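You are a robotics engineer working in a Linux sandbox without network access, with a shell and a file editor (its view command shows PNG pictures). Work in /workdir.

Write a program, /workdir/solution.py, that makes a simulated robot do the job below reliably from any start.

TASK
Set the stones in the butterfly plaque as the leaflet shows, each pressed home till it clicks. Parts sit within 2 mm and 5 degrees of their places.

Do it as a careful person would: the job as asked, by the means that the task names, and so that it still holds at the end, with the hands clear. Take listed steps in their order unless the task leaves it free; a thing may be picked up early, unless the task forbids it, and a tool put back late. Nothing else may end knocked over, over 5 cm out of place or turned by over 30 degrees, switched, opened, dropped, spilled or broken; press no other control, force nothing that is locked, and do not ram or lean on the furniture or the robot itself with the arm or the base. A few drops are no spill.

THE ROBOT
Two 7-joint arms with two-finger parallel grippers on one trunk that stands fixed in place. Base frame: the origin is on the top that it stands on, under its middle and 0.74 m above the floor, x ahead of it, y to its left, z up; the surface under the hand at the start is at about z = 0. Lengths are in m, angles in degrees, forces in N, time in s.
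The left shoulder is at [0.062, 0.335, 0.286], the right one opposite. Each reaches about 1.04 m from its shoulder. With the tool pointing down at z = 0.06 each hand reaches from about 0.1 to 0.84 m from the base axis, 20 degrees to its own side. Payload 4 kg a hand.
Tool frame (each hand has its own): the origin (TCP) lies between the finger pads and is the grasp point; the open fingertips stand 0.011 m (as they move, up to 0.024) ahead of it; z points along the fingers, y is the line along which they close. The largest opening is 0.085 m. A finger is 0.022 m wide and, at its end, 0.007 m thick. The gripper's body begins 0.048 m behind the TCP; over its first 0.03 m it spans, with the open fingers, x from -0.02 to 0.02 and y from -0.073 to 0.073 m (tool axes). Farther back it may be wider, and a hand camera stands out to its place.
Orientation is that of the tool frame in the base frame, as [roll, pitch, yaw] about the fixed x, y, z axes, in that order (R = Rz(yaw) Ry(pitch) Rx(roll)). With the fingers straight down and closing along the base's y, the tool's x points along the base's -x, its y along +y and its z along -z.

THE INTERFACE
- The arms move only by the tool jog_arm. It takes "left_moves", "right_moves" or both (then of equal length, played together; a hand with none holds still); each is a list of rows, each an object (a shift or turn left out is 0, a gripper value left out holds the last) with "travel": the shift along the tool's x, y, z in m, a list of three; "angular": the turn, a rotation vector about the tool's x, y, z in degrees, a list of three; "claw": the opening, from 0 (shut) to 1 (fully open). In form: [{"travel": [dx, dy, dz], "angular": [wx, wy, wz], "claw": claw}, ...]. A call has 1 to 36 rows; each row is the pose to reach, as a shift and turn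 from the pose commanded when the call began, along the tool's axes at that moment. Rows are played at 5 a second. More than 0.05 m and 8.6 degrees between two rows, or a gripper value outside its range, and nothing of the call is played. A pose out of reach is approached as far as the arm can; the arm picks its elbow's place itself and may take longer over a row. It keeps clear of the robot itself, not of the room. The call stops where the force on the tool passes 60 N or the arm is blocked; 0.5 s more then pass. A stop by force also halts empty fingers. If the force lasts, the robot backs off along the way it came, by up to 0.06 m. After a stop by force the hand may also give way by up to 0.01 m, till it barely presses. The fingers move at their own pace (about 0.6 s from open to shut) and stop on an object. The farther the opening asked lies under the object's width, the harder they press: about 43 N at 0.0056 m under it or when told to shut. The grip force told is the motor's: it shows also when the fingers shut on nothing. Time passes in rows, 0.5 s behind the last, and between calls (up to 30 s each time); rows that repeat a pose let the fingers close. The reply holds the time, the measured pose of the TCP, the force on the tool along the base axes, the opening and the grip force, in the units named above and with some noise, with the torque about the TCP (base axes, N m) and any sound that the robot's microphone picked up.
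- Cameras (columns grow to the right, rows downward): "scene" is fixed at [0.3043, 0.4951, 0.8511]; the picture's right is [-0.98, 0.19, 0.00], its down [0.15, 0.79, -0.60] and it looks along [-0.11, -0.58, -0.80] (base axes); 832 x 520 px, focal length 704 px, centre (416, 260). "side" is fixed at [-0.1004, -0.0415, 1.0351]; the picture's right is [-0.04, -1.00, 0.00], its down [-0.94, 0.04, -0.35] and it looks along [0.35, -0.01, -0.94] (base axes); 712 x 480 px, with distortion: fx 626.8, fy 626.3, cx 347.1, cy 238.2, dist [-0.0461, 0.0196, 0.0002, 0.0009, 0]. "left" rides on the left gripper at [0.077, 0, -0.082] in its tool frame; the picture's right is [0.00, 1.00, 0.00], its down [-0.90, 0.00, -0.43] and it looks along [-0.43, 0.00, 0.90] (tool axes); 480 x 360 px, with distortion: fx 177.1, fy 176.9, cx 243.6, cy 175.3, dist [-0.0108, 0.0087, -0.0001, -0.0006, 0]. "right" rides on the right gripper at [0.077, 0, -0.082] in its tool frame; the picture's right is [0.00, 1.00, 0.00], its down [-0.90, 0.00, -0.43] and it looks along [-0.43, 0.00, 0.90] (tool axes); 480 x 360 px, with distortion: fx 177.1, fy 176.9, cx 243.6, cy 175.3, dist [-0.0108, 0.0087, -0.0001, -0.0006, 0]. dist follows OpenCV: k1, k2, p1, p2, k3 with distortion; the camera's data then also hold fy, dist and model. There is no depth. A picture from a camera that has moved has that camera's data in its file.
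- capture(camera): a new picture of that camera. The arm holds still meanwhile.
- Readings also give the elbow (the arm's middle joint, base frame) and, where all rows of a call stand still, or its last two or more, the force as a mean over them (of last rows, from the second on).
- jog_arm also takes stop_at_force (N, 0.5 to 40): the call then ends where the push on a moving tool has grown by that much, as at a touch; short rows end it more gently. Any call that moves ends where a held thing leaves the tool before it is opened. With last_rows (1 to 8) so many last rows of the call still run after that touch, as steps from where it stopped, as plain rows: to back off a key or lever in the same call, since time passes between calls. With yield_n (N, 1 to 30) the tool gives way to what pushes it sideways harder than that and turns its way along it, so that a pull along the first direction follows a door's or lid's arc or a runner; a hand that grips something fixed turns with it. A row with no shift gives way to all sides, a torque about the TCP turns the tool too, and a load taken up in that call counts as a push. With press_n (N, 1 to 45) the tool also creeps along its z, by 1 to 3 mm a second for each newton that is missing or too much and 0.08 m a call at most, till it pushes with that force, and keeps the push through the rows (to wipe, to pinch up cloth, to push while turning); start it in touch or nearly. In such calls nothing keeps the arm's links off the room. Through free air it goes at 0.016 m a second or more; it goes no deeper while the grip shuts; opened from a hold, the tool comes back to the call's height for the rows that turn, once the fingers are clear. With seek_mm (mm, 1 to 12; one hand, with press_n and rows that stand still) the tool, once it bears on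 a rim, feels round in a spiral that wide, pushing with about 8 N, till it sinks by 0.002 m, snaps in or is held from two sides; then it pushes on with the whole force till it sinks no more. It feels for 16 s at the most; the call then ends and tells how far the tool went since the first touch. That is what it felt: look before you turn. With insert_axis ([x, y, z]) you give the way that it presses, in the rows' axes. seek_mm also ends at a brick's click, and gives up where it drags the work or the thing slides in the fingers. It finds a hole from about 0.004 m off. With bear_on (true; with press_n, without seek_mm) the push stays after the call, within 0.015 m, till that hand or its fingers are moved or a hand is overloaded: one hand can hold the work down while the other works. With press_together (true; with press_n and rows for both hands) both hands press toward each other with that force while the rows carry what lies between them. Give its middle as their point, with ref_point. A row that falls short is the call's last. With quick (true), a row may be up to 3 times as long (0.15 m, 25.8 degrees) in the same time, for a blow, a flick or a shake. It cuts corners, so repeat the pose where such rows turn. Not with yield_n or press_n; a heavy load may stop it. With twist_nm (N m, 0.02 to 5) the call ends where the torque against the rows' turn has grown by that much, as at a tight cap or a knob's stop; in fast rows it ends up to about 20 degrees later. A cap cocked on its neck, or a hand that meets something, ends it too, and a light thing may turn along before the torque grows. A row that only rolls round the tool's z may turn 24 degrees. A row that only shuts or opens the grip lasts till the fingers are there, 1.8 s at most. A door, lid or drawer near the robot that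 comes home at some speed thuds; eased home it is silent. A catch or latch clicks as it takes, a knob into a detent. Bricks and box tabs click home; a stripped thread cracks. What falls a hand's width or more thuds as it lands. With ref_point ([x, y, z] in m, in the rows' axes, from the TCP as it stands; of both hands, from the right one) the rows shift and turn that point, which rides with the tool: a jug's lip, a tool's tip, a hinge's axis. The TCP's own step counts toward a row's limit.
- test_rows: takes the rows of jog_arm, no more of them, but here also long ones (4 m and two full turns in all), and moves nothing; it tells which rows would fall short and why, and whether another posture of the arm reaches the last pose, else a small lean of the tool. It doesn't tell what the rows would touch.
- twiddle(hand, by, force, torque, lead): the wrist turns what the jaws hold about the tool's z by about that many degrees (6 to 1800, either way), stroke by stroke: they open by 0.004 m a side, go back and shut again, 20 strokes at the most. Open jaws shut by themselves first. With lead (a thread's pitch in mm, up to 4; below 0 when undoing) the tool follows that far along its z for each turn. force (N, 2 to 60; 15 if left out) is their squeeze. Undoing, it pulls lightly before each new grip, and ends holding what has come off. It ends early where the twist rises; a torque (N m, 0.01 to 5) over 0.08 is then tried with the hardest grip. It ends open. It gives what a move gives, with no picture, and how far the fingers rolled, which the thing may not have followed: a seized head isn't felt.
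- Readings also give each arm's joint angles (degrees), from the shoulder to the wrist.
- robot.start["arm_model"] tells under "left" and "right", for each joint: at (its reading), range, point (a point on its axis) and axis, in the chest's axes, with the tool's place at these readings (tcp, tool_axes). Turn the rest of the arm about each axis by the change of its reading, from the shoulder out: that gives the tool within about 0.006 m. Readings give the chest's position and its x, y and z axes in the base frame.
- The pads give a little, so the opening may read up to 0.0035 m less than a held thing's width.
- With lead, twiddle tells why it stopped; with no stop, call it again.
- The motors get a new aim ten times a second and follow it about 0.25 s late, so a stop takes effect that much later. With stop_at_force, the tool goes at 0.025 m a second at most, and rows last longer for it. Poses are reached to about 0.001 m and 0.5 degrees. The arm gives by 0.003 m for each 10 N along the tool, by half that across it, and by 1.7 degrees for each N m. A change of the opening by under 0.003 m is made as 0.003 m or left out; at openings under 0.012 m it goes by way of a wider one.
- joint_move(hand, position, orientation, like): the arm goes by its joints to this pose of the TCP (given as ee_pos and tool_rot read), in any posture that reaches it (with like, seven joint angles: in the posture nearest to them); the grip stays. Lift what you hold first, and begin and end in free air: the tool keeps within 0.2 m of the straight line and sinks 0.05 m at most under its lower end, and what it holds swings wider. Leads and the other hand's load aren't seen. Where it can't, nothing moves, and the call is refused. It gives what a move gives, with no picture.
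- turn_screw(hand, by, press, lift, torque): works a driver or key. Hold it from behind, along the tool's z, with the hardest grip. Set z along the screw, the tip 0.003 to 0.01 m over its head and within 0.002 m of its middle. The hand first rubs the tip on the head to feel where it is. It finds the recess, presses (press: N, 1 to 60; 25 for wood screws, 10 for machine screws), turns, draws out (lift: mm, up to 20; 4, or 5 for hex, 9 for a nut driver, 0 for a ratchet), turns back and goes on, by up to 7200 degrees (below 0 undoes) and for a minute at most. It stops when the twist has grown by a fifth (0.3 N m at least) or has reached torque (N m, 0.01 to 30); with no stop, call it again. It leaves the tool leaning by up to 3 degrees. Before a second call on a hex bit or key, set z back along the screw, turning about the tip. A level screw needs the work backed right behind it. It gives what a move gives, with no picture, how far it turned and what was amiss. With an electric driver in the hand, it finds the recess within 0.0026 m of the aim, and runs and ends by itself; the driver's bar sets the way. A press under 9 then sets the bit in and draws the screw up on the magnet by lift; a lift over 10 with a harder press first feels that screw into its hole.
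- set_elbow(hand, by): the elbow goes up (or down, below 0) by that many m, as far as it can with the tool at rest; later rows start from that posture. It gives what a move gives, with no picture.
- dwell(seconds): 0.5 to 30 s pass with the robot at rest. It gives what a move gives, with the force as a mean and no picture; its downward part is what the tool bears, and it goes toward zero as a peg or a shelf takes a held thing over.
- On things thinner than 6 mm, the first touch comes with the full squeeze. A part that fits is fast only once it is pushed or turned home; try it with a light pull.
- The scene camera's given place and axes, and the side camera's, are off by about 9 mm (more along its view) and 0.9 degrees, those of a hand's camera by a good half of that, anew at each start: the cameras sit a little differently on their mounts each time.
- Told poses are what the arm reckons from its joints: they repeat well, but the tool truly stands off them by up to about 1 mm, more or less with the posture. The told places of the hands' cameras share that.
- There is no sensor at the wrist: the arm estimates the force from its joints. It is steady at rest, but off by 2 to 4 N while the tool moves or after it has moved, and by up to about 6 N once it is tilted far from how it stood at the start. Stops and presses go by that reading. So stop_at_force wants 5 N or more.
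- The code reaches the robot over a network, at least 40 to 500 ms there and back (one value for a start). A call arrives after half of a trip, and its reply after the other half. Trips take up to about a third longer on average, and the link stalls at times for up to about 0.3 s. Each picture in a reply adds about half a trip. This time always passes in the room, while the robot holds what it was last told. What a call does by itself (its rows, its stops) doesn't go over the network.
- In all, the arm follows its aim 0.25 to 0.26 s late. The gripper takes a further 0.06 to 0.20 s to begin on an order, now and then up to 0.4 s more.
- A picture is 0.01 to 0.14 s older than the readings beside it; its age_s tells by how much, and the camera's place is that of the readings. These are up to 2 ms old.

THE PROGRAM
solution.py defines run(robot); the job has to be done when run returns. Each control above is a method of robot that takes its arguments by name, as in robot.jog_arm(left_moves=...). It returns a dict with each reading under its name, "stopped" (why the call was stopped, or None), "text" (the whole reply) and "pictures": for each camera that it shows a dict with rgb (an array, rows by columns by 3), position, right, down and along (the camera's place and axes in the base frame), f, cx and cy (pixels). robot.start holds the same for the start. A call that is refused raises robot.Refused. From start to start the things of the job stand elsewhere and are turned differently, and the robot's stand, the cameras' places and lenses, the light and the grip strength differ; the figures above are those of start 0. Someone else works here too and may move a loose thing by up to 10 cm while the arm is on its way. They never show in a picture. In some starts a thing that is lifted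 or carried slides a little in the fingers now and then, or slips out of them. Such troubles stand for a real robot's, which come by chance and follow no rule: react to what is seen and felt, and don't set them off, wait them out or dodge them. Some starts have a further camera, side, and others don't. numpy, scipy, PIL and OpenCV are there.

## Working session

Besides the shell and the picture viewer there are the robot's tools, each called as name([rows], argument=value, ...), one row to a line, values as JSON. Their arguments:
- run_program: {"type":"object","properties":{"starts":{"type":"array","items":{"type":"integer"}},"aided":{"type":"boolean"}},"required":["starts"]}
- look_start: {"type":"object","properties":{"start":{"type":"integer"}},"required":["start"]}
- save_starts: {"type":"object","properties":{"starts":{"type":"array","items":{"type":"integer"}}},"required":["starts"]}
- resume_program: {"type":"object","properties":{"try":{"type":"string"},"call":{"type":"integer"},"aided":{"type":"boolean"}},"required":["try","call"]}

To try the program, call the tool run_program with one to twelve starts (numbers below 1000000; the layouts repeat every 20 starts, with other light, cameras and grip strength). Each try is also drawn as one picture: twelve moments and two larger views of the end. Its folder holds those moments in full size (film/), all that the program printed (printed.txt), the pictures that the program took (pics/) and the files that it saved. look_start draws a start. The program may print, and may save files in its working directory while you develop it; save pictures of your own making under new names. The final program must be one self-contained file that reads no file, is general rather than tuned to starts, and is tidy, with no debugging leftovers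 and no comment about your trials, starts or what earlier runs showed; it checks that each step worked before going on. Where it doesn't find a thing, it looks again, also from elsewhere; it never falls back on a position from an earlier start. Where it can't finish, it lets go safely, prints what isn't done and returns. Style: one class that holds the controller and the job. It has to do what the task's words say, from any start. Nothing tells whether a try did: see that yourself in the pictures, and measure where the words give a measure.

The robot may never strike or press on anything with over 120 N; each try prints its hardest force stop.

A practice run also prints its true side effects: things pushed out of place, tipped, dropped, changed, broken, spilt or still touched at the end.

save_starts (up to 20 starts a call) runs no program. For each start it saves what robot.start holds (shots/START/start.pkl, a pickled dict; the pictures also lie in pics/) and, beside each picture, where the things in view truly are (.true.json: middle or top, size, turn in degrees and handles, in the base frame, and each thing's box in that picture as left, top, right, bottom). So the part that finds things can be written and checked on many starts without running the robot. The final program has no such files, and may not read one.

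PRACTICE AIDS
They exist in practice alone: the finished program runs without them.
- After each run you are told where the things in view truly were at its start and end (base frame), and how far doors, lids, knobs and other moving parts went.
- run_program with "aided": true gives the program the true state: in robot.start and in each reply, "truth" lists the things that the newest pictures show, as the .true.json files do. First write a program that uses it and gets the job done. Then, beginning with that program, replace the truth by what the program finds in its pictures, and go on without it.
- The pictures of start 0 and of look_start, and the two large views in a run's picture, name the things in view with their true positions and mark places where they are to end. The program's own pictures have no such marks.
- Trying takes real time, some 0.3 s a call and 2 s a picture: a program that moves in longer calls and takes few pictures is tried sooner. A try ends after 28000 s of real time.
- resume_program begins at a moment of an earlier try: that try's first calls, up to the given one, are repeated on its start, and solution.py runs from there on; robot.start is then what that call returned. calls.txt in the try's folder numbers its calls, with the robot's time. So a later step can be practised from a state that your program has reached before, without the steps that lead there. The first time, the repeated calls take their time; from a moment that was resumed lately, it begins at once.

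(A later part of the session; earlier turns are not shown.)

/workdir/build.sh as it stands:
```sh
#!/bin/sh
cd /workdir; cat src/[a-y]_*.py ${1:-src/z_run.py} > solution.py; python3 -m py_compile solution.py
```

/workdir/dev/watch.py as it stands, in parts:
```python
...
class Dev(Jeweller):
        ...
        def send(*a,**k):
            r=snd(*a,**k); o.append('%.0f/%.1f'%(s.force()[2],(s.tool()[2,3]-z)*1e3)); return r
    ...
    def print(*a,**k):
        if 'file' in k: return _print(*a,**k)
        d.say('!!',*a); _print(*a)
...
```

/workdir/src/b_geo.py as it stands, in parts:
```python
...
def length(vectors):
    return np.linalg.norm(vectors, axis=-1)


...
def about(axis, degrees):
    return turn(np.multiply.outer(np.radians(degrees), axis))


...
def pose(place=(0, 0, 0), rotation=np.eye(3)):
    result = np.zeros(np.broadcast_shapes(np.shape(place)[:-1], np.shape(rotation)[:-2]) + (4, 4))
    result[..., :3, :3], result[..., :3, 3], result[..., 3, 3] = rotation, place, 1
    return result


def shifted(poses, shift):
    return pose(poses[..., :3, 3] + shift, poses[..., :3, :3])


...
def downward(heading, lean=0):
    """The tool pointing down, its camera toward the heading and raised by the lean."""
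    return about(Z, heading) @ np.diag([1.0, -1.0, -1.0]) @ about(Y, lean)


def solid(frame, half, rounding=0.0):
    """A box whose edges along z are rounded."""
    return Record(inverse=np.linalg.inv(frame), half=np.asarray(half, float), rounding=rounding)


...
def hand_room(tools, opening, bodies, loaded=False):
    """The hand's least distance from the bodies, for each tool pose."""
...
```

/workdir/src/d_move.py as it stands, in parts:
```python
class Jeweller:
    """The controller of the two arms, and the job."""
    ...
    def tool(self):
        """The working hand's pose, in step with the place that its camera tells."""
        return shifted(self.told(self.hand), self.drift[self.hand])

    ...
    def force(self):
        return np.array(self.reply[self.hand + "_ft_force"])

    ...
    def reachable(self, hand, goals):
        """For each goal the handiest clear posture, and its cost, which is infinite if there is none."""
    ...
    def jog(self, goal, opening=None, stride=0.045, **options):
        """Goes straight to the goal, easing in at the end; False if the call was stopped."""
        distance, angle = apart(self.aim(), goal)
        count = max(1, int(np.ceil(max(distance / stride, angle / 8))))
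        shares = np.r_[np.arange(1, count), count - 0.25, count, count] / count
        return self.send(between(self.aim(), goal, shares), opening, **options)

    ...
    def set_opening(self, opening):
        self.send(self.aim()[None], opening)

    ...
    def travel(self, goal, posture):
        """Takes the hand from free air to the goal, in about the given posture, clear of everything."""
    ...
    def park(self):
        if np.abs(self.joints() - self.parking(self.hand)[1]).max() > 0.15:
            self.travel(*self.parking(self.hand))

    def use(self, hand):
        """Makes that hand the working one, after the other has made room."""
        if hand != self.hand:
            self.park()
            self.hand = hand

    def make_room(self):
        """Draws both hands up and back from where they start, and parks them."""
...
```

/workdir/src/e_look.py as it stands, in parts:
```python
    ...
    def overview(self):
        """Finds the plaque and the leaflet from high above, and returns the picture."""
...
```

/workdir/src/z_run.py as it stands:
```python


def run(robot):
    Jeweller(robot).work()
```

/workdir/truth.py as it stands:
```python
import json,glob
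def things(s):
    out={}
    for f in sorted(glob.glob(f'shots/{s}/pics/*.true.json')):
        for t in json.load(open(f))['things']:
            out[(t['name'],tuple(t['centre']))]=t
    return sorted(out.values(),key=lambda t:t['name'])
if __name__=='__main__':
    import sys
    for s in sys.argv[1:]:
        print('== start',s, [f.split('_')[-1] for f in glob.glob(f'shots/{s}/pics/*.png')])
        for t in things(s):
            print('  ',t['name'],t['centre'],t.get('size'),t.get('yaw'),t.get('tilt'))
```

```bash
cd /workdir; cat dev/t_oval.py; cat dev/data.py; ls dev runs
```

```text
exec(open('/workdir/dev/data.py').read())
O=pickle.load(open('/workdir/dev/ovals.pkl','rb'))
for o in O:
    for v in o[3]: v.tint=v.tint.astype(np.float32); v.free=v.free.astype(np.float32)
def yaw(P): return np.degrees(np.arctan2(P[1,0],P[0,0]))
def dy(a,b): return (a-b+90)%180-90
def dense():
    ring=about(Z,np.arange(0,360,3))[:,:2,0]; wall,crown=DOMED
    sh,h=np.array([(1-.06,0),(1,.8),(1,wall)]+crown+[(0,16)]).T
    return np.dstack([sh[:,None,None]*ring*STONE_HALF['orange'],np.repeat(h[:,None]*MM-.008,len(ring),1)]).reshape(-1,3)
C=dense(); W=about(Z,np.arange(0,360,7.5))[:,:2,0]
def trace(P,views,layer,B,spread=.15,pb=.3,rounds=(2.,1.5,1.),sig=3):
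    """shared yaw, per-view pixel shift"""
    n=len(views); val=np.zeros(1+3*n); prior=np.r_[.2,[1.5,1.5,pb]*n]; ims=[layer(v) for v in views]
    def pix(val,i,pts): return project(views[i],placed(P@pose(rotation=turn(val[0]*Z)),pts))+val[1+3*i:3+3*i]
    for rad in rounds:
        E=[]
        for i,v in enumerate(views):
            p=pix(val,i,C); idx=(p@W.T).argmax(0); nxt=p[np.roll(idx,-1)]
            # resample hull evenly
            hull=cv2.convexHull(p.astype(np.float32),returnPoints=False)[:,0]; a,b=hull,np.roll(hull,-1); L=length(p[b]-p[a]); cum=np.r_[0,np.cumsum(L)]
            t=np.arange(0,cum[-1],1.); k=np.searchsorted(cum,t,'right')-1; f=((t-cum[k])/L[k])[:,None]; pts=C[a[k]]*(1-f)+C[b[k]]*f; q=pix(val,i,pts)
            nr=unit(p[b[k]]-p[a[k]])@[[0,1],[-1,0]]; nr*=np.sign(((q-q.mean(0))*nr).sum(1))[:,None]
            st=np.arange(-rad-2,rad+2.1,.25); lines=q[:,None]+st[:,None]*nr[:,None]
            fall=-ndimage.gaussian_filter1d(sample(ims[i],lines),sig,order=1)[:,7:-7]; pk=1+fall[:,1:-1].argmax(1); be,to,af=np.take_along_axis(fall,pk[:,None]+[-1,0,1],1).T
            off=st[pk+7]+.125*(be-af)/np.minimum(be-2*to+af,-1e-9)
            ok=(sample(v.free,lines).min(1)>.99)&(to>=np.maximum(be,af))&(to>.25*np.median(to))&in_sight(v.camera[:3,3],placed(P,pts),B)
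            E.append((pts[ok],(q+off[:,None]*nr)[ok],nr[ok]))
        res=lambda val:np.concatenate([((pix(val,i,e[0])-e[1])*e[2]).sum(1)+val[3+3*i] for i,e in enumerate(E)])/(spread*rad*2)
        val=best_fit(res,val,prior)
    return yaw(P)+np.degrees(val[0])
def steep(v,P): return np.degrees(np.arccos(unit(v.camera[:3,3]-P[:3,3])[2]))
LAY=dict(rb_log=lambda v:v.tint[...,0]-v.tint[...,1], rg_log=lambda v:v.tint[...,0], b_log=lambda v:-v.tint[...,1],
 rb=lambda v:v.rgb[...,0].astype(np.float32)-v.rgb[...,2], rg=lambda v:v.rgb[...,0].astype(np.float32)-v.rgb[...,1], like=lambda v:likeness('orange',v.tint).astype(np.float32))
if __name__=='__main__':
    e=np.array([dy(yaw(P),y) for n,P,y,g,B in O]); print('base    ',e.round(0),'rms %.1f'%e.std())
    print('steep',[int(steep(g[0],P)) for n,P,y,g,B in O])
    for nm,l in LAY.items():
        for sel in ('first','all'):
            e=np.array([dy(trace(P,g[:1] if sel=='first' else g[:4],l,B),y) for n,P,y,g,B in O]); print('%-6s %-5s'%(nm,sel),e.round(0).astype(int),'rms %.1f'%np.sqrt((e**2).mean()))
import sys,pickle,glob; sys.path.insert(0,'/workdir')
import numpy as np, cv2
exec(''.join(open(f).read() for f in sorted(glob.glob('/workdir/src/[a-y]_*.py'))))
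np.set_printoptions(suppress=True,linewidth=170,precision=2)
def load(run):
    L=pickle.load(open(glob.glob(f'/workdir/runs/*_start{run}/log.pkl')[-1] if isinstance(run,int) else f'/workdir/runs/{run}/log.pkl','rb'))
    for e in L:
        if 'view' not in e: continue
        v=Record(**e['view']); v.rgb=cv2.imdecode(np.frombuffer(v.rgb,np.uint8),1); v.tool=e['tool']; v.opening=e['opening']; v.free=free_pixels(v,v.tool,v.opening,16); v.tag=e['tag']; v.truth=e['truth']; e['v']=v
    return [e['v'] for e in L if 'v' in e]
def mont(ims,cols,out='/tmp/m.png'):
    h=max(i.shape[0] for i in ims);w=max(i.shape[1] for i in ims)
    M=np.zeros((h*((len(ims)+cols-1)//cols),w*cols,3),np.uint8)
    for k,i in enumerate(ims): M[k//cols*h:k//cols*h+i.shape[0],k%cols*w:k%cols*w+i.shape[1]]=i if i.ndim==3 else i[...,None]
    cv2.imwrite(out,M[...,::-1])
def crop(v,p,r=36,size=128):
    u=project(v,np.array(p,float)); A=np.array([[size/2/r,0,size/2-u[0]*size/2/r],[0,size/2/r,size/2-u[1]*size/2/r]])
    return cv2.warpAffine(v.rgb,A,(size,size),flags=cv2.INTER_CUBIC),A
def loadcal(r):
    V=load(r); C=pickle.load(open(f'/workdir/dev/cal{r}.pkl','rb'))
    for v in V: v.camera=mounted(v.told,C['M'][v.hand]); v.free=free_pixels(v,v.tool,v.opening,5)
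    W={h:np.median([mat_tint(v,C['P']) for v in V if v.hand==h and v.tag[0]=='cal'],0) for h in HANDS}
    for v in V: v.tint=tints(v.rgb)-W[v.hand].astype(np.float32)
    C['TB']=[pose([*t['centre'][:2],0],about(Z,t['yaw']+90)) for t in {round(t['centre'][1],1):t for v in V for t in v.truth if t['name']=='stone board'}.values()]
    return V,C
def groups(V):
    G={}
    for v in V:
        if v.tag[0]=='stone': G.setdefault(str(v.tag[1]),[]).append(v)
    return [(g[0].tag[1],g) for g in G.values()]

def draw(v,f,size=160,r=.022,col=(255,255,0),centre=None):
    c=f.pose[:3,3] if centre is None else centre; eye=v.camera[:3,3]; a=unit(c-eye); ri=unit(np.cross(v.camera[:3,1],a)); ax=np.stack([ri,np.cross(a,ri),a],1)
    g=np.linspace(-r,r,size); P=c+g[None,:,None]*ax[:,0]+g[:,None,None]*ax[:,1]
    im=cv2.remap(v.rgb,project(v,P).astype(np.float32),None,cv2.INTER_CUBIC); im=(255*(im/max(np.percentile(im,98),60)).clip(0,1)**.8).astype(np.uint8)
    m=MESHES[f.kind]; mid=placed(f.pose,m.middle); n=m.faces@f.pose[:3,:3].T; fr=(n*(eye-mid)).sum(-1)>0
    sh=(fr[0]!=fr[1])|(fr[0]&m.sharp); l=(mid[sh]-eye)@ax; u=(l[:,:2]/l[:,2:]*length(c-eye)/r+1)*(size-1)/2
    for p in u: cv2.circle(im,tuple(np.round(p*16).astype(int)),10,col,-1,cv2.LINE_AA,4)
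    return im
def loadrun(name):
    L=pickle.load(open(f'/workdir/runs/{name}/log.pkl','rb')); V=[]
    for e in L:
        v=Record(**e['view']); v.png=v.rgb; del v.rgb
        for k in e:
            if k!='view': setattr(v,k,e[k])
        V.append(v)
    return V
def full(v):
    v=Record(**vars(v)); v.rgb=cv2.imdecode(np.frombuffer(v.png,np.uint8),1); v.tint=tints(v.rgb)-v.white; v.free=free_pixels(v,v.tool,v.opening,5); return v
dev:
base.py
cal20.pkl
cal21.pkl
cal22.pkl
cal23.pkl
cal24.pkl
cal25.pkl
cal26.pkl
cal27.pkl
cal28.pkl
cal29.pkl
cam.py
chroma.py
collect.py
data.py
e1.py
e2.py
e3.py
e4.py
e5.py
ed.py
fake.py
fit2.py
fit3.py
fitplaque.py
fitposes.pkl
mk_oval.py
mk_st.py
mont.py
ovals.pkl
plan.sh
plq.pkl
show.py
stats.py
stones.pkl
t_cal.py
t_fit.py
t_oval.py
t_plan.py
t_prof.py
t_prof2.py
t_show.py
t_spot.py
t_spot2.py
t_tune.py
watch.py

runs:
002_start11
003_start0
004_start0
005_start11
006_start11
007_start11
008_start11
008_start3
008_start8
009_start20
009_start21
009_start22
009_start23
009_start24
009_start25
009_start26
009_start27
009_start28
009_start29
010_start23
010_start25
010_start31
```

```bash
cd /workdir && for r in 010_start31 010_start25; do echo == $r; grep -n -m22 "" runs/$r/log.txt | cut -c1-210; done; grep -n "" runs/010_start31/log.txt | sed -n 23,50p | cut -c1-210
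```

```text
== 010_start31
1:  26   54.0 cal right [-0.4  0.8  3.1  1.3  4.1 -0.8] plaque [280.6  30.7] 0.0 leaflet [449.9  41.5]
2:  43   86.3 cal left [ 3.8 -0.  11.2  2.9 -4.3  3.1] plaque [281.7  29.5] -0.0 leaflet [449.9  41.5]
3:  65  123.7 survey False 2 boards te(279,272)1.0 te(286,-130)1.0 pu(234,-240)1.0 pu(342,248)1.0 pi(335,-136)1.0 pi(326,208)1.0 or(350,-215)0.9 or(218,215)1.0 bl(236,291)0.8 wh(284,219)0.8 wh(226,-171)0.9
4:  73  150.0 measure orange pics 23-25 left [ 347.9 -217.8   18. ] tilt 0 score 0.64 lead 0.27 TRUE ora err [ 0.9 -0.8  0. ] tilt 0 dyaw 3
5:  73  150.0 pick left head -124 lean 0 slope 0 alpha 0 w 18.0 gap 8 u 0.0 v 2.5 cost 0.06
6:  78  157.9   descend [ 0.5 -0.7  0.1] [-0.6  1.3  0.6] None
7:  80  160.3   located [1.  0.3 0. ] score 0.52 TRUE ora err [ 1.9 -0.5  0. ] tilt 0 dyaw 3 opening 18.1
8:  84  167.4   aim pic 27 head 180 seat moved [ 0.4 -1.   0. ] share 0.99 n 180 in hand [0. 0. 0.] score 0.06 TRUE ora err [ 2.3 -0.7  0.4] tilt 0 dyaw 4
9:  86  171.4   touch 1.7 [-0.   0.1] [-0.3 -0.3  1.1]
10:  92  175.4    heard: snap
11:  93  177.4   press True 6/0.0 12/-0.1 18/-0.2 24/-0.2 29/-0.3 34/-1.4 4/-1.3 [-0.7  0.3  4.1]
12:  93  177.4   let go at [290.8  29.4  56.4] lean -0 tilt 0 opening 18.1
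13: 108  201.0 measure orange pics 28-31 left [220.4 212.8  18.8] tilt 0 score 0.43 lead 0.12 TRUE ora err [ 1.4 -1.2  0.8] tilt 0 dyaw -2
14: 108  201.0 pick right head 111 lean 0 slope 0 alpha 0 w 18.0 gap 8 u -0.0 v 2.5 cost 0.38
15: 116  218.6   descend [-0.4 -0.4  0.1] [0.6 0.5 1.6] None
16: 118  221.0   located [-2.  3.  0.] score 0.39 TRUE ora err [-0.6  1.8  0.8] tilt 0 dyaw -2 opening 18.1
17: 122  229.4   aim pic 33 head 0 seat moved [-2.6  1.1 -0. ] share 1.00 n 177 in hand [-0.7 -0.   0. ] score 0.12 TRUE ora err [1.4 0.8 0.8] tilt 0 dyaw -2
18: 124  233.6   touch 1.9 [ 0.2 -0.1] [1.3 0.9 1.3]
19: 131  238.4    heard: snap
20: 132  240.4   press True 5/-0.1 12/-0.1 16/-0.2 23/-0.3 27/-0.3 34/-0.4 37/-1.6 6/-1.6 [0.3 0.3 5.8]
21: 132  240.4   let go at [243.8  30.8  56.4] lean 0 tilt 0 opening 18.1
22: 143  257.6 measure black pics 34-37 right [233.3 297.9  18. ] tilt 0 score 0.30 lead 0.15 TRUE bla err [-0.7  0.9  0. ] tilt 0
== 010_start25
1:  28   57.4 cal left [ 2.8  1.   3.5 -6.   2.7  1. ] plaque [280.6 -69.5] 0.1 leaflet [448.7  70.4]
2:  45   91.4 cal right [-0.6 -0.2  3.3  6.   5.1  0. ] plaque [281.3 -70.6] -0.0 leaflet [448.7  70.4]
3:  66  126.9 survey False 2 boards te(192,-331)0.8 te(228,190)1.0 pu(312,139)1.0 pu(243,-292)1.0 pi(261,100)1.0 pi(285,-222)1.0 or(335,97)1.0 or(213,-206)1.0 bl(345,131)0.9 wh(356,-316)0.9 wh(353,193)0.9
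4:  73  148.8 measure orange pics 23-25 right [333.8  96.7  18.3] tilt 0 score 0.58 lead 0.22 TRUE ora err [-0.2 -0.3  0.3] tilt 0 dyaw 0
5:  73  148.8 pick right head -1 lean 0 slope 0 alpha 0 w 18.0 gap 8 u -0.0 v 2.5 cost 0.03
6:  78  156.3   descend [ 0.2 -0.  -1. ] [ 0.1 -0.6  1.1] None
7:  80  158.6   located [0.7 0.  0. ] score 0.54 TRUE ora err [ 0.4 -0.3  0.3] tilt 0 dyaw 0 opening 17.9
8:  83  161.5   aim pic 27 head -0 seat moved [-1.  -0.8  0. ] share 0.97 n 130 in hand [0. 0. 0.] score 0.09 TRUE ora err [ 0.5 -0.8  0.5] tilt 0 dyaw 1
9:  85  165.2   touch 1.9 [ 0.3 -0.5] [-0.6 -0.2  0.9]
10:  91  169.0    heard: snap
11:  92  170.9   press True 6/-0.1 13/-0.1 18/-0.2 26/-0.3 30/-0.2 36/-1.4 4/-1.4 [-2.8  0.8  3.6]
12:  92  170.9   let go at [291.  -70.3  55.6] lean 0 tilt 0 opening 17.9
13: 106  194.3 measure orange pics 28-31 right [ 210.4 -206.8    9.4] tilt 90 score 0.61 lead 0.13 TRUE ora err [0.4 0.2 0.4] tilt 90
14: 106  194.3 pick left head 91 lean -7 slope 0 alpha 82 w 26.0 gap 8 u 2.0 v 3.0 cost 1.88
15: 116  220.5   descend [-0.1  0.6  0.1] [-2.3  1.  -1.5] None
16: 118  222.9   located [-1.3  0.7  0. ] score 0.43 TRUE ora err [-1.   0.8  0.4] tilt 90 opening 25.5
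17: 124  238.4   descend [-0.  -0.1  0.1] [-2.9 -0.1 -0.1] None
18: 124  238.4   let go at [ 305.1 -262.4   33.7] lean 60 tilt 22 opening 25.5
19: 138  264.4 measure orange pics 33-35 left [ 317.6 -269.4   18. ] tilt 0 score 0.71 lead 0.32 TRUE ora err [-0.4  0.6  0. ] tilt 0 dyaw 6
20: 138  264.4 pick left head -105 lean 0 slope 0 alpha 0 w 18.0 gap 8 u 0.0 v 2.5 cost 0.02
21: 143  271.8   descend [0.8 0.1 0.4] [-1.1  1.2  0.1] None
22: 145  274.1   located [0.3 0.3 0. ] score 0.57 TRUE ora err [-0.1  1.   0. ] tilt 0 dyaw 6 opening 17.9
23: 143  257.6 pick right head 8 lean 0 slope 0 alpha 0 w 16.0 gap 8 u -0.0 v 2.5 cost 0.04
24: 148  265.4   descend [ 0.8 -0.4 -0.5] [2.  0.9 1.4] None
25: 150  267.6   located [ 0.3 -0.7  0. ] score 0.08 TRUE bla err [-0.4  0.3  0. ] tilt 0 opening 15.5
26: 151  267.6 STOP joint_move stopped (right hand): the held thing left the tool; the commanded pose is now the measured one
27: 151  276.5 !! Step 3: the right arm was stopped on its way
28: 151  276.5   let go at [328.6  59.5 128. ] lean 0 tilt 0 opening 0.0
29: 195  346.0 survey True 2 boards te(282,-129)1.0 te(278,272)1.0 pu(340,248)1.0 pu(232,-239)1.0 pi(334,-136)1.0 pi(325,208)1.0 bl(236,-165)0.8 wh(288,227)0.8 wh(222,-170)0.6
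30: 206  379.5 measure white pics 56-58 right [ 228.  -169.2   18. ] tilt 0 score 0.38 lead 0.16 TRUE whi err [-1.   0.8  0. ] tilt 0
31: 214  391.1 measure white pics 59-61 right [283.5 221.2  18. ] tilt 0 score 0.46 lead 0.18 TRUE whi err [-0.5  1.2  0. ] tilt 0
32: 225  411.1 measure white pics 62-65 right [ 228.3 -169.3   18.5] tilt 0 score 0.34 lead 0.13 TRUE whi err [-0.7  0.7  0.5] tilt 0
33: 225  411.1 !! Step 3: no black stone is in sight
34: 262  463.2 survey True 2 boards te(277,272)1.0 te(283,-130)1.0 pu(241,-226)0.8 pu(231,-240)1.0 pi(334,-136)1.0 pi(325,209)1.0 bl(235,-162)0.9 wh(224,-174)0.7 wh(283,223)0.8
35: 269  485.7 measure black pics 83-85 right [ 235.7 -162.1   19. ] tilt 0 score 0.02 lead 0.02 TRUE whi err [6.7 7.9 1. ] tilt 0
36: 269  485.7 !! Step 3: the black stone is not where it was seen
37: 308  543.7 survey True 2 boards te(277,272)1.0 te(284,-132)1.0 pu(340,249)1.0 pu(232,-239)1.0 pi(333,-136)1.0 pi(325,209)1.0 bl(288,230)0.9 wh(281,214)0.7 wh(221,-170)0.6
38: 316  565.6 measure black pics 103-105 right [288.3 230.3  19. ] tilt 0 score 0.09 lead 0.00 TRUE whi err [ 4.3 10.3  1. ] tilt 0
39: 316  565.6 !! Step 3: the black stone is not where it was seen
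40: 354  617.2 survey True 2 boards te(277,274)1.0 te(284,-132)1.0 pu(340,249)1.0 pu(232,-240)1.0 pi(325,209)1.0 pi(334,-136)1.0 bl(433,7)0.9 wh(223,-173)0.7 wh(279,216)0.7
41: 362  643.4 measure black pics 123-125 right [430.5   8.2   9. ] tilt 135 score 0.55 lead 0.22 TRUE bla err [0.5 1.2 1. ] tilt 135
42: 362  643.4 pick right head -69 lean 38 slope -11 alpha -98 w 16.0 gap 8 u 8.0 v 1.5 cost 4.75
43: 370  658.4   descend [-0.1  0.4  1. ] [ 1.6 -0.7  1.3] None
44: 371  659.6   located [ 0.  -0.7  0. ] score 0.44 TRUE bla err [0.5 0.5 1. ] tilt 135 opening 0.0
45: 371  659.6 !! Step 3: the fingers did not close on the black stone
46: 419  735.7 survey True 2 boards te(277,272)1.0 te(283,-130)1.0 pu(340,249)1.0 pu(231,-242)1.0 pi(325,208)1.0 pi(334,-136)1.0 bl(442,-7)0.9 wh(222,-173)0.6 wh(283,222)0.8
47: 433  773.6 measure black pics 144-148 right [441.   -6.8   8.2] tilt 90 score 0.36 lead 0.11 TRUE bla err [0.  1.2 0.2] tilt 90
48: 433  773.6 pick right head 180 lean -15 slope 0 alpha 75 w 18.5 gap 8 u 6.0 v 1.5 cost 8.41
49: 439  784.5   descend [0.2 0.2 0.1] [-0.1  2.2  1.3] None
50: 441  786.6   located [ 0.3 -1.3  0. ] score 0.15 TRUE bla err [ 0.4 -0.1  0.2] tilt 90 opening 18.1
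```

```bash
cd /workdir && ls runs/010_start31 runs/010_start31/film | head -40; cat dev/mk_oval.py; cat dev/ed.py; python3 truth.py 3 | head -30
```

```text
runs/010_start31:
calls.txt
film
film.png
log.pkl
log.txt
pics
printed.txt
solution.py

runs/010_start31/film:
00_0s.png
01_58s.png
02_104s.png
03_176s.png
04_253s.png
05_406s.png
06_564s.png
07_834s.png
08_979s.png
09_1208s.png
10_1413s.png
11_1726s.png
exec(open('/workdir/dev/t_fit.py').read().split("if __name__")[0])
import re
F=pickle.load(open('/tmp/F.pkl','rb')); O=[]
for i,f in enumerate(F):
    if f.kind=='orange' and f.tilt<5: O.append((str(S[i][0]),f.pose,S[i][1]['yaw']+90,prep(S[i][2]),[slab(b,BOARD_HALF,BOARD_TOP) for b in S[i][3]]))
del S
for run in sorted(glob.glob('/workdir/runs/01[0-9]_start*/log.txt')):
    name=run.split('/')[-2]; V=loadrun(name); k=0
    for l in open(run):
        m=re.search(r'measure orange pics (\d+)-(\d+) \w+ \[(.*?)\] tilt 0 .*TRUE ora.*dyaw',l)
        if m and k<4:
            g=[full(v) for v in V[int(m[1]):int(m[2])+1]]; c=np.array(m[3].split(),float)*MM; k+=1
            t=min((t for t in g[-1].truth if t['name'].startswith('orange')),key=lambda t:length(c-t['centre'])); B=[slab(b,BOARD_HALF,BOARD_TOP) for b in g[-1].boards]
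            O.append((name,fit_stone('orange',c,g,B).pose,t['yaw']+90,g,B))
for o in O:
    for v in o[3]: v.tint=v.tint.astype(np.float16); v.free=v.free.astype(np.uint8); v.png=v.truth=None
pickle.dump(O,open('/workdir/dev/ovals.pkl','wb')); print(len(O))
def edit(p,rep):
    p='/workdir/'+p; s=open(p).read()
    for a,b in rep:
        assert s.count(a)>=1,(p,a); s=s.replace(a,b)
    open(p,'w').write(s)
def between(p,a,b,new):
    p='/workdir/'+p; s=open(p).read(); i=s.index(a); j=s.index(b,i) if b else len(s)
    open(p,'w').write(s[:i]+new+s[j:])
== start 3 ['scene.png', 'left.png', 'right.png', 'side.png']
   black round stone [0.262, 0.215, 0.018] [0.016, 0.016, 0.016] 61.0 0
   butterfly plaque [0.231, 0.03, 0.027] [0.191, 0.14, 0.006] -90.0 0
   butterfly plaque leaflet [0.482, 0.088, 0.133] [0.42, 0.193, 0.265] -98.0 0
   orange oval stone [0.132, 0.301, 0.008] [0.018, 0.026, 0.016] -60.0 0
   orange oval stone [0.288, -0.267, 0.008] [0.018, 0.026, 0.016] 101.0 180
   pink round stone [0.131, 0.247, 0.008] [0.016, 0.016, 0.016] 149.0 0
   pink round stone [0.31, -0.192, 0.008] [0.016, 0.016, 0.016] -41.0 0
   purple square stone [0.231, 0.249, 0.018] [0.018, 0.018, 0.016] 74.0 0
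   purple square stone [0.125, -0.228, 0.008] [0.018, 0.018, 0.016] -61.0 0
   setting block [0.23, 0.03, 0.015] [0.23, 0.19, 0.029] -90.0 0
   stone board [0.22, 0.235, 0.005] [0.115, 0.16, 0.01] -90.0 0
   stone board [0.22, -0.175, 0.005] [0.115, 0.16, 0.01] -90.0 0
   teal round stone [0.312, 0.187, 0.013] [0.026, 0.026, 0.016] -58.0 29
   teal round stone [0.221, -0.182, 0.018] [0.026, 0.026, 0.016] -91.0 0
   white round stone [0.229, 0.287, 0.018] [0.016, 0.016, 0.016] -172.0 0
   white round stone [0.196, -0.109, 0.008] [0.016, 0.016, 0.016] -24.0 0
```

```bash
cd /workdir && sed -n 1,200p runs/010_start23/log.txt | grep -v survey | cut -c1-230 | head -48; grep -n "near the robot" runs/010_start23/calls.txt | head -3 | cut -c1-400
```

```text
  28   63.2 cal right [-2.9  5.3  5.3  3.7  0.9 -9.5] plaque [230.9  28.6] 0.0 leaflet [395.5  97.9]
  48  106.5 cal left [ -2.   -1.1  -4.8   0.3 -14.9  -9.1] plaque [231.8  30.7] -0.3 leaflet [395.5  97.9]
  93  199.0 measure orange pics 23-29 left [132.9 301.6   8.8] tilt 0 score 0.42 lead 0.03 TRUE ora err [0.9 0.6 0.9] tilt 0 dyaw -3
  93  199.0 pick right head -15 lean -30 slope 0 alpha -30 w 21.8 gap 8 u -6.0 v 3.0 cost 4.95
 105  229.5   descend [ 0.3 -0.6  0.2] [-0.6 -0.6  0.1] None
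 106  229.5 STOP jog_arm stopped in row 1 (right hand): the held thing left the tool; the commanded pose is now the measured one
 106  231.0   located [-0.3 -2.3  0. ] score 0.52 TRUE ora err [ 0.6 -1.7  0.9] tilt 0 dyaw -3 opening 0.0
 106  231.0 !! Step 1: the fingers did not close on the orange stone
 157  327.9 measure orange pics 48-50 right [110.  299.3   8. ] tilt 0 score 0.60 lead 0.24 TRUE ora err [-0.  -0.7  0. ] tilt 0 dyaw 2
 157  327.9 !! Step 1: the fingers can't get at the orange stone
 203  430.9 measure orange pics 68-70 right [109.8 299.1   8.3] tilt 0 score 0.58 lead 0.35 TRUE ora err [-0.2 -0.9  0.3] tilt 0 dyaw 4
 203  430.9 !! Step 1: the fingers can't get at the orange stone
 254  550.1 measure orange pics 88-90 right [ 287.6 -268.5    7.5] tilt 180 score 0.71 lead 0.20 TRUE ora err [-0.4 -1.5 -0.5] tilt 180
 254  550.1 pick right head -83 lean 60 slope -0 alpha -120 w 26.0 gap 8 u 8.0 v 1.5 cost 4.88
 259  560.9   descend [-0.8 -0.1  0.3] [-0.2  0.8 -1.9] None
 261  563.6   located [0.3 0.  0. ] score 0.62 TRUE ora err [-0.1 -1.5 -0.5] tilt 180 opening 26.0
 264  573.4   descend [-0.5 -0.1 -0.2] [-0.2 -0.1 -0.2] None
 264  573.4   let go at [ 178.4 -137.4   37.8] lean -22 tilt 98 opening 26.0
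 282  608.0 measure orange pics 92-94 left [ 172.4 -148.1   18.5] tilt 90 score 0.88 lead 0.30 TRUE ora err [ 0.4  0.9 -0.5] tilt 90
 282  608.0 pick left head -122 lean -7 slope 0 alpha 82 w 26.0 gap 8 u 2.0 v 3.0 cost 1.95
 287  616.8   descend [ 0.6 -0.  -0.2] [0.7 0.2 1.5] None
 289  619.4   located [ 0.7 -0.3  0. ] score 0.65 TRUE ora err [ 1.1  0.6 -0.5] tilt 90 opening 25.3
 294  632.4   descend [-0.8 -0.4  0.2] [0.8 1.6 5. ] None
 294  632.4   let go at [ 361.5 -217.    23.4] lean 60 tilt 23 opening 25.3
 313  673.5 measure orange pics 96-98 left [ 367.8 -225.8    7.7] tilt 0 score 0.75 lead 0.37 TRUE ora err [ 0.8  1.2 -0.3] tilt 0 dyaw -1
 313  673.5 pick left head -166 lean 0 slope 0 alpha 0 w 18.0 gap 8 u 0.0 v 2.5 cost 0.33
 319  686.6   descend [-0.1 -0.2 -0.5] [-0.9  0.7  1. ] None
 321  689.3   located [0.7 0.  0. ] score 0.54 TRUE ora err [ 1.5  1.2 -0.3] tilt 0 dyaw -1 opening 18.0
 324  693.1   aim pic 100 head -180 seat moved [ 0.1  1.9 -0.3] share 0.99 n 181 in hand [ 0.8 -0.   0. ] score 0.14 TRUE ora err [ 2.2  0.9 -0.1] tilt 0 dyaw 0
 326  697.5   touch 1.3 [ 0.7 -0.5] [0.5 0.8 2.2]
 332  702.1    heard: snap
 333  704.3   press True 7/-0.1 14/-0.2 19/-0.2 27/-0.3 32/-0.4 36/-1.4 4/-1.3 [0.1 1.3 3.8]
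 333  704.3   let go at [241.   29.9  55.5] lean 0 tilt 0 opening 18.0
 359  746.7 measure orange pics 101-107 left [111.  300.7   8.5] tilt 0 score 0.41 lead 0.05 TRUE ora err [1.  0.7 0.5] tilt 0 dyaw 1
 359  746.7 pick right head -30 lean -30 slope 0 alpha -30 w 20.0 gap 8 u 2.0 v 0.0 cost 6.12
 368  770.3 STOP jog_arm stopped in row 3 (right hand): the arm was blocked (arm near the robot's body); the commanded pose is now the measured one
 368  771.8   located [-1.3 -1.7  0. ] score 0.57 TRUE ora err [-0.3 -0.9  0.5] tilt 0 dyaw 1 opening 28.5
 368  771.8 !! Step 2: the right hand did not arrive
 425  877.5 measure orange pics 126-128 right [109.6 299.4   8. ] tilt 0 score 0.58 lead 0.35 TRUE ora err [-0.4 -0.6  0. ] tilt 0 dyaw 4
 425  877.5 !! Step 2: the fingers can't get at the orange stone
 474  968.1 measure orange pics 146-148 right [109.9 299.2   8.3] tilt 0 score 0.62 lead 0.25 TRUE ora err [-0.1 -0.8  0.3] tilt 0 dyaw -1
 474  968.1 !! Step 2: the fingers can't get at the orange stone
 525 1075.6 measure orange pics 166-168 right [109.7 299.4   8.2] tilt 0 score 0.59 lead 0.19 TRUE ora err [-0.3 -0.6  0.2] tilt 0 dyaw 5
 525 1075.6 !! Step 2: the fingers can't get at the orange stone
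 572 1165.6 measure orange pics 186-188 right [109.7 299.3   7.8] tilt 0 score 0.64 lead 0.30 TRUE ora err [-0.3 -0.7 -0.2] tilt 0 dyaw -1
 572 1165.6 !! Step 2: the fingers can't get at the orange stone
 622 1259.6 measure orange pics 206-208 right [109.5 299.3   8. ] tilt 0 score 0.60 lead 0.27 TRUE ora err [-0.5 -0.7  0. ] tilt 0 dyaw 3
 622 1259.6 !! Step 2: the fingers can't get at the orange stone
```

```bash
cd /workdir && cat dev/plan.sh dev/t_plan.py dev/fake.py | head -120; ls shots
```

```text
cd /workdir; ./build.sh; (python3 dev/t_plan.py 0 1 2 3 4 > /tmp/p1.txt 2>&1 & python3 dev/t_plan.py 5 6 7 8 9 > /tmp/p2.txt 2>&1; wait); cat /tmp/p1.txt /tmp/p2.txt | grep -v 'set, heading' | sed -E 's/ +(..)[a-z]* tilt ([0-9]*) .*cost ([0-9.]*) .*-> lean [-0-9]* tilt ([0-9]*) .*at \[ *([-0-9]*)\. *([-0-9]*).*/\1\2>\4(\3 @\5,\6)/' | tr '\n' ' ' | sed 's/==/\n/g'
"""planner check on the fake robot with the stone poses fitted from the dataset"""
import sys,pickle,time; sys.path.insert(0,'/workdir'); sys.path.insert(0,'/workdir/dev')
import numpy as np, solution as S
from solution import *
from fake import Fake
np.set_printoptions(suppress=True,linewidth=170,precision=1)
import os; os.chdir('/workdir')
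FP=pickle.load(open('/workdir/dev/fitposes.pkl','rb'))
class D(Jeweller):
    def measure(s,st): st.measured=True
    def take_aim(s): pass
    def touch(s,h): s.move(shifted(h,.0014*Z)); return .0014
    def press(s): return True
    def look(s): return None
    def set_opening(s,w):
        if w==0: w=s.w
        super().set_opening(w)
    def pick(s,st,way):
        s.w=way.width-.0003; T=st.pose@way.grip; c=np.linalg.inv(way.grip)[:3,3]
        print('  %s tilt %.0f %s lean %.0f slope %.0f alpha %.0f w %.1f gap %.0f u %.1f v %.1f cost %.2f'%(st.kind,tilt_of(st.pose),way.hand[0],np.degrees(np.arcsin(T[2,0])),np.degrees(np.arcsin(T[2,1])),np.degrees(np.arctan2(way.grip[2,0],-way.grip[2,2])),way.width*1e3,(way.opening-way.width)*1e3,-c[0]*1e3,(tip_reach(way.width)-c[2])*1e3,way.cost),'[%.1fs]'%(time.time()-s.t0),end=''); super().pick(st,way)
    def let_go(s):
        st=s.held; T=s.tool()
        if any(st is o for o in s.loose):
            t=tilt_of(st.pose); P=T@np.linalg.inv(st.grip); lv=st.pose[2,3]-.009
            print(' -> lean %.0f tilt %.0f drop %.1f at'%(np.degrees(np.arcsin(T[2,0])),t,1e3*(P[2,3]-depth_of(st.kind,P[:3,:3])-lv)),(st.pose[:3,3]-s.block[:3,3])*1e3)
            z=st.pose[:3,2]; tgt=Z if t<45 else unit(z*[1,1,0]) if t<120 else -Z; ax=np.cross(z,tgt); R=turn(unit(ax)*np.arccos(np.clip(z@tgt,-1,1)))@st.pose[:3,:3]
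            if st.kind not in SYMMETRY: z=R[:,2]; R=attitude(np.degrees([np.arctan2(z[1],z[0]),np.arccos(z[2].clip(-1,1)),0]))
            st.pose=pose([*st.pose[:2,3],lv+depth_of(st.kind,R)],R)
        else: print(' -> set, heading %.0f'%np.degrees(np.arctan2(T[1,0],T[0,0])))
        super().let_go()
    def advance(s): s.t0=time.time(); super().advance()
S.locate=lambda st,v,sh:(st.pose,1)
for n in map(int,sys.argv[1:]):
    f=Fake(n); d=D(f); print('==',n); d.make_room()
    for t in f.T:
        c=np.array(t['centre']); nm=t['name']
        if nm=='setting block': d.place_plaque(pose([c[0]+.001,c[1],0],about(Z,t['yaw']+90)))
        if nm=='stone board': d.boards.append(pose([c[0],c[1],0],about(Z,t['yaw']+90)))
        if nm.endswith('leaflet'): d.leaflet=pose([c[0],c[1],0],about(Z,t['yaw']+90))@pose([-.097,0,0])
    d.loose=[Record(kind=k,pose=p,measured=False,expected=None,id=i) for i,(k,p) in enumerate(FP[n])]
    for s_ in d.loose: s_.__class__
    tr=0
    while d.done<11 and tr<5:
        k=d.done; tr+=1
        try: d.advance()
        except RuntimeError as e: print('ERR',e); break
        tr*=k==d.done
    print('done',d.done,round(f.t))
"""kinematic stand-in for the robot, for checking planning code offline"""
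import sys,pickle; sys.path.insert(0,'/workdir')
import solution as S, numpy as np
from truth import things
from scipy.spatial.transform import Rotation
class Fake:
    class Refused(Exception): pass
    def __init__(s,n):
        s.start=pickle.load(open(f'/workdir/shots/{n}/start.pkl','rb')); s.T=things(n); s.arms={h:S.arm_model(s.start,h) for h in S.HANDS}
        s.q={h:np.radians(s.start[h+'_joint angles']) for h in S.HANDS}; s.w={h:.085 for h in S.HANDS}; s.t=0; s.calls=0; s.start={**s.start,**s.rep()}
    def tool(s,h): return S.forward(s.arms[h],s.q[h][None])[0][0]
    def rep(s):
        r=dict(clock=round(s.t,1),stopped=None,text=''); s.calls+=1
        for h in S.HANDS:
            T=s.tool(h); r.update({h+'_ee_pos':T[:3,3],h+'_tool_rot':Rotation.from_matrix(T[:3,:3]).as_euler('xyz',degrees=True),h+'_joint angles':np.degrees(s.q[h]),h+'_opening':s.w[h],h+'_ft_force':[0,0,0]})
        return r
    def jog_arm(s,**k):
        h='left' if 'left_moves' in k else 'right'; T=s.tool(h); assert len(k[h+'_moves'])<=36
        for r in k[h+'_moves']:
            p=S.slide(s.arms[h],s.q[h],T@S.pose(r['travel'],S.turn(np.radians(r['angular']))))
            if p is None: print('SHORT'); break
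            s.q[h]=p[-1]; s.t+=.2
            if 'claw' in r: s.w[h]=r['claw']*.085
        s.t+=.8; return s.rep()
    def joint_move(s,hand,position,orientation,like):
        s.t+=1.2+np.abs(np.degrees(s.q[hand])-like).max()/20; s.q[hand]=np.radians(like); return s.rep()
    def capture(s,camera):
        C=s.tool(camera)@S.pose(S.CAMERA_MOUNT,Rotation.from_euler('xyz',[-25.46,0,90],degrees=True).as_matrix())
        p=dict(s.start['pictures'][camera],position=C[:3,3],right=C[:3,0],down=C[:3,1],along=C[:3,2])
        return dict(pictures={camera:p},truth=s.T)
if __name__=='__main__':
    import os,time; os.chdir('/tmp')
    import truth; 
    for n in sys.argv[1:]:
        os.chdir('/workdir'); f=Fake(int(n)); os.chdir('/tmp'); t=time.time(); print('==',n); S.run(f); print(f.calls,'calls %.1f s'%(time.time()-t))
0
1
10
11
12
13
14
15
16
17
18
19
2
3
4
5
6
7
8
9
```

```bash
cd /workdir && cat > dev/e6.py <<'EOF'

np.set_printoptions(suppress=True,linewidth=200,precision=1)
def run(robot):
    d=Jeweller(robot); d.make_room(); d.overview(); f=open('log.txt','w')
    base=d.arms['right'].points[0]*[1,1,0]
    def bodies():
        x,y=base[:2]; return [solid(pose([x,y,0]),[.051,.051,.3],.051),solid(pose([x,y,.286]),[.075,.075,.07],.075)]
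    first=True
    for hand,az,lean,cam,w in [('left',40,30,0,.03),('left',40,50,0,.03),('left',40,30,180,.03),('left',60,12,0,.03),('left',40,45,0,.06),('right',20,45,0,.03),('right',20,35,180,.03),('left',40,25,90,.03)]:
        out=about(Z,az)[:,0]
        R=about(np.cross(Z,out),lean)@downward(az+cam)
        T=pose(base+.115*out+.06*Z,R)
        j,c=d.reachable(hand,T[None])
        if not np.isfinite(c[0]): print(hand,az,lean,cam,'unreachable',file=f,flush=True); continue
        try:
            d.use(hand); d.set_opening(w); d.travel(T,j[0])
        except Exception as e: print(hand,az,lean,cam,'ERR',e,file=f,flush=True); continue
        P=shifted(T,-np.outer(np.arange(1,36)*.002,out)); st=np.linalg.inv(d.ordered[hand])@P
        rows=[dict(travel=s[:3,3].tolist()) for s in st]
        r=robot.test_rows(**{hand+'_moves':rows})
        if first: print(list(r),file=f); first=False
        print(hand,az,lean,cam,w,r['text'][:400],file=f,flush=True)
        print('   room',hand_room(P[::3],w,bodies()[:1])*1e3,hand_room(P[::3],w,bodies()[1:]).min()*1e3,file=f,flush=True)
        keep=hand_room(P,w,bodies())>-.001
        d.send(P[keep],stop_at_force=8); print('   moved to d=%.1f room %.1f'%(1e3*length((d.tool()[:3,3]-base)[:2]),1e3*hand_room(d.tool()[None],w,bodies())[0]),d.reply['stopped'],d.force(),file=f,flush=True)
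        d.jog(T)
    d.park()
EOF
./build.sh dev/e6.py
```

```text
(no output)
```

run_program(starts=[3])

```text
start 3: the program ran to its end; ended at 176 s after 70 calls; force stops 0; side effects: none; picture: runs/011_start3/film.png
truly, at the start (base frame, m): black round stone middle [0.262, 0.215, 0.018], turned 61.0 degrees; orange oval stone middle [0.132, 0.301, 0.008], turned -60.0 degrees; orange oval stone middle [0.288, -0.267, 0.008], turned 101.0 degrees; teal round stone middle [0.312, 0.187, 0.013], turned -58.0 degrees; pink round stone middle [0.131, 0.247, 0.008], turned 149.0 degrees; purple square stone middle [0.231, 0.249, 0.018], turned 74.0 degrees; white round stone middle [0.229, 0.287, 0.018], turned -172.0 degrees; teal round stone middle [0.221, -0.182, 0.018], turned -91.0 degrees; pink round stone middle [0.31, -0.192, 0.008], turned -41.0 degrees; purple square stone middle [0.125, -0.228, 0.008], turned -61.0 degrees; white round stone middle [0.196, -0.109, 0.008], turned -24.0 degrees; butterfly plaque leaflet middle [0.482, 0.088, 0.133], turned -98.0 degrees; stone board middle [0.22, 0.235, 0.005], turned -90.0 degrees; butterfly plaque middle [0.231, 0.03, 0.027], turned -90.0 degrees; stone board middle [0.22, -0.175, 0.005], turned -90.0 degrees; setting block middle [0.23, 0.03, 0.015], turned -90.0 degrees
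truly, at the end (base frame, m): black round stone middle [0.262, 0.215, 0.018], turned 61.0 degrees; orange oval stone middle [0.132, 0.301, 0.008], turned -60.0 degrees; orange oval stone middle [0.288, -0.267, 0.008], turned 101.0 degrees; teal round stone middle [0.312, 0.187, 0.013], turned -58.0 degrees; pink round stone middle [0.131, 0.247, 0.008], turned 149.0 degrees; purple square stone middle [0.231, 0.249, 0.018], turned 74.0 degrees; white round stone middle [0.229, 0.287, 0.018], turned -172.0 degrees; teal round stone middle [0.221, -0.182, 0.018], turned -91.0 degrees; pink round stone middle [0.31, -0.192, 0.008], turned -41.0 degrees; purple square stone middle [0.125, -0.228, 0.008], turned -61.0 degrees; white round stone middle [0.196, -0.109, 0.008], turned -24.0 degrees
```

```bash
cd /workdir && cat runs/011_start3/log.txt | cut -c1-420
```

```text
['stopped', 'text', 'left hand would fall short', 'pictures']
left 40 30 0 0.03 left hand would fall short: row 21, 22, 23, 24, 25, 26, 27, 28, 29, 30, 31, 32, 33, 34, 35 (row 21: the arm would meet the robot's body; short by 0.004 m and 0.0 degrees; no clear posture reaches the last pose from here)
   room [ 41.8  35.9  30.   24.1  18.2  12.4   6.6   0.8  -4.9 -10.5 -16.  -21.3] 2.845344771282295
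   moved to d=77.0 room 6.3 None [-0.9  0.1 -0.4]
left 40 50 0 0.03 left hand would fall short: row 20, 21, 22, 23, 24, 25, 26, 27, 28, 29, 30, 31, 32, 33, 34, 35 (row 20: the arm would meet the robot's body; short by 0.005 m and 0.0 degrees; no clear posture reaches the last pose from here)
   room [ 38.   32.1  26.2  20.3  14.5   8.7   2.9  -2.9  -8.5 -14.1 -19.5 -24.6] 40.14801157200871
   moved to d=80.0 room 5.6 None [-0.3  0.1 -0.6]
left 40 30 180 0.03 left hand would fall short: row 15, 16, 17, 18, 19, 20, 21, 22, 23, 24, 25, 26, 27, 28, 29, 30, 31, 32, 33, 34, 35 (row 15: the arm would meet the robot's body; short by 0.005 m and 0.0 degrees; no clear posture reaches the last pose from here)
   room [  5.9  -0.1  -6.1 -12.1 -18.1 -24.1 -30.1 -36.1 -42.1 -48.1 -54.1 -60.1] -33.171759760096954
   moved to d=107.3 room -0.7 None [0.4 0.2 0.8]
left 60 12 0 0.03 left hand would fall short: row 15, 16, 17, 18, 19, 20, 21, 22, 23, 24, 25, 26, 27, 28, 29, 30, 31, 32, 33, 34, 35 (row 15: the arm would meet the robot's body; short by 0.004 m and 0.0 degrees; no clear posture reaches the last pose from here)
   room [ 17.  11.   5.  -1.  -7. -13. -19. -25. -31. -37. -43. -49.] -46.734129469158496
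   moved to d=97.1 room 0.8 None [-2.  -0.1 -0.3]
left 40 45 0 0.06 left hand would fall short: row 25, 26, 27, 28, 29, 30, 31, 32, 33, 34, 35 (row 25: the arm would meet the robot's body; short by 0.005 m and 0.0 degrees; no clear posture reaches the last pose from here)
   room [ 45.5  39.8  34.2  28.6  23.1  17.6  12.3   7.1   2.   -2.8  -7.3 -11.5] 34.07561172781355
   moved to d=70.8 room 6.6 None [-2.6 -0.3 -0.1]
right 20 45 0 ERR the left hand did not arrive
right 20 35 180 0.03 right hand would fall short: row 19, 20, 21, 22, 23, 24, 25, 26, 27, 28, 29, 30, 31, 32, 33, 34, 35 (row 19: the arm would meet the robot's body; short by 0.003 m and 0.0 degrees; no clear posture reaches the last pose from here)
   room [ 17.  11.   5.  -1.  -7. -13. -19. -25. -31. -37. -43. -49.] -23.898114165962713
   moved to d=100.8 room -0.7 None [3.7 1.3 1. ]
left 40 25 90 0.03 left hand would fall short: row 16, 17, 18, 19, 20, 21, 22, 23, 24, 25, 26, 27, 28, 29, 30, 31, 32, 33, 34, 35 (row 16: the arm would meet the robot's body; short by 0.005 m and 0.0 degrees; no clear posture reaches the last pose from here)
   room [ 26.8  20.8  14.8   8.8   2.8  -3.2  -9.2 -15.2 -21.2 -27.2 -33.2 -39.2] -10.884848949155396
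   moved to d=87.7 room 0.9 None [-0.7 -2.   0.9]
```

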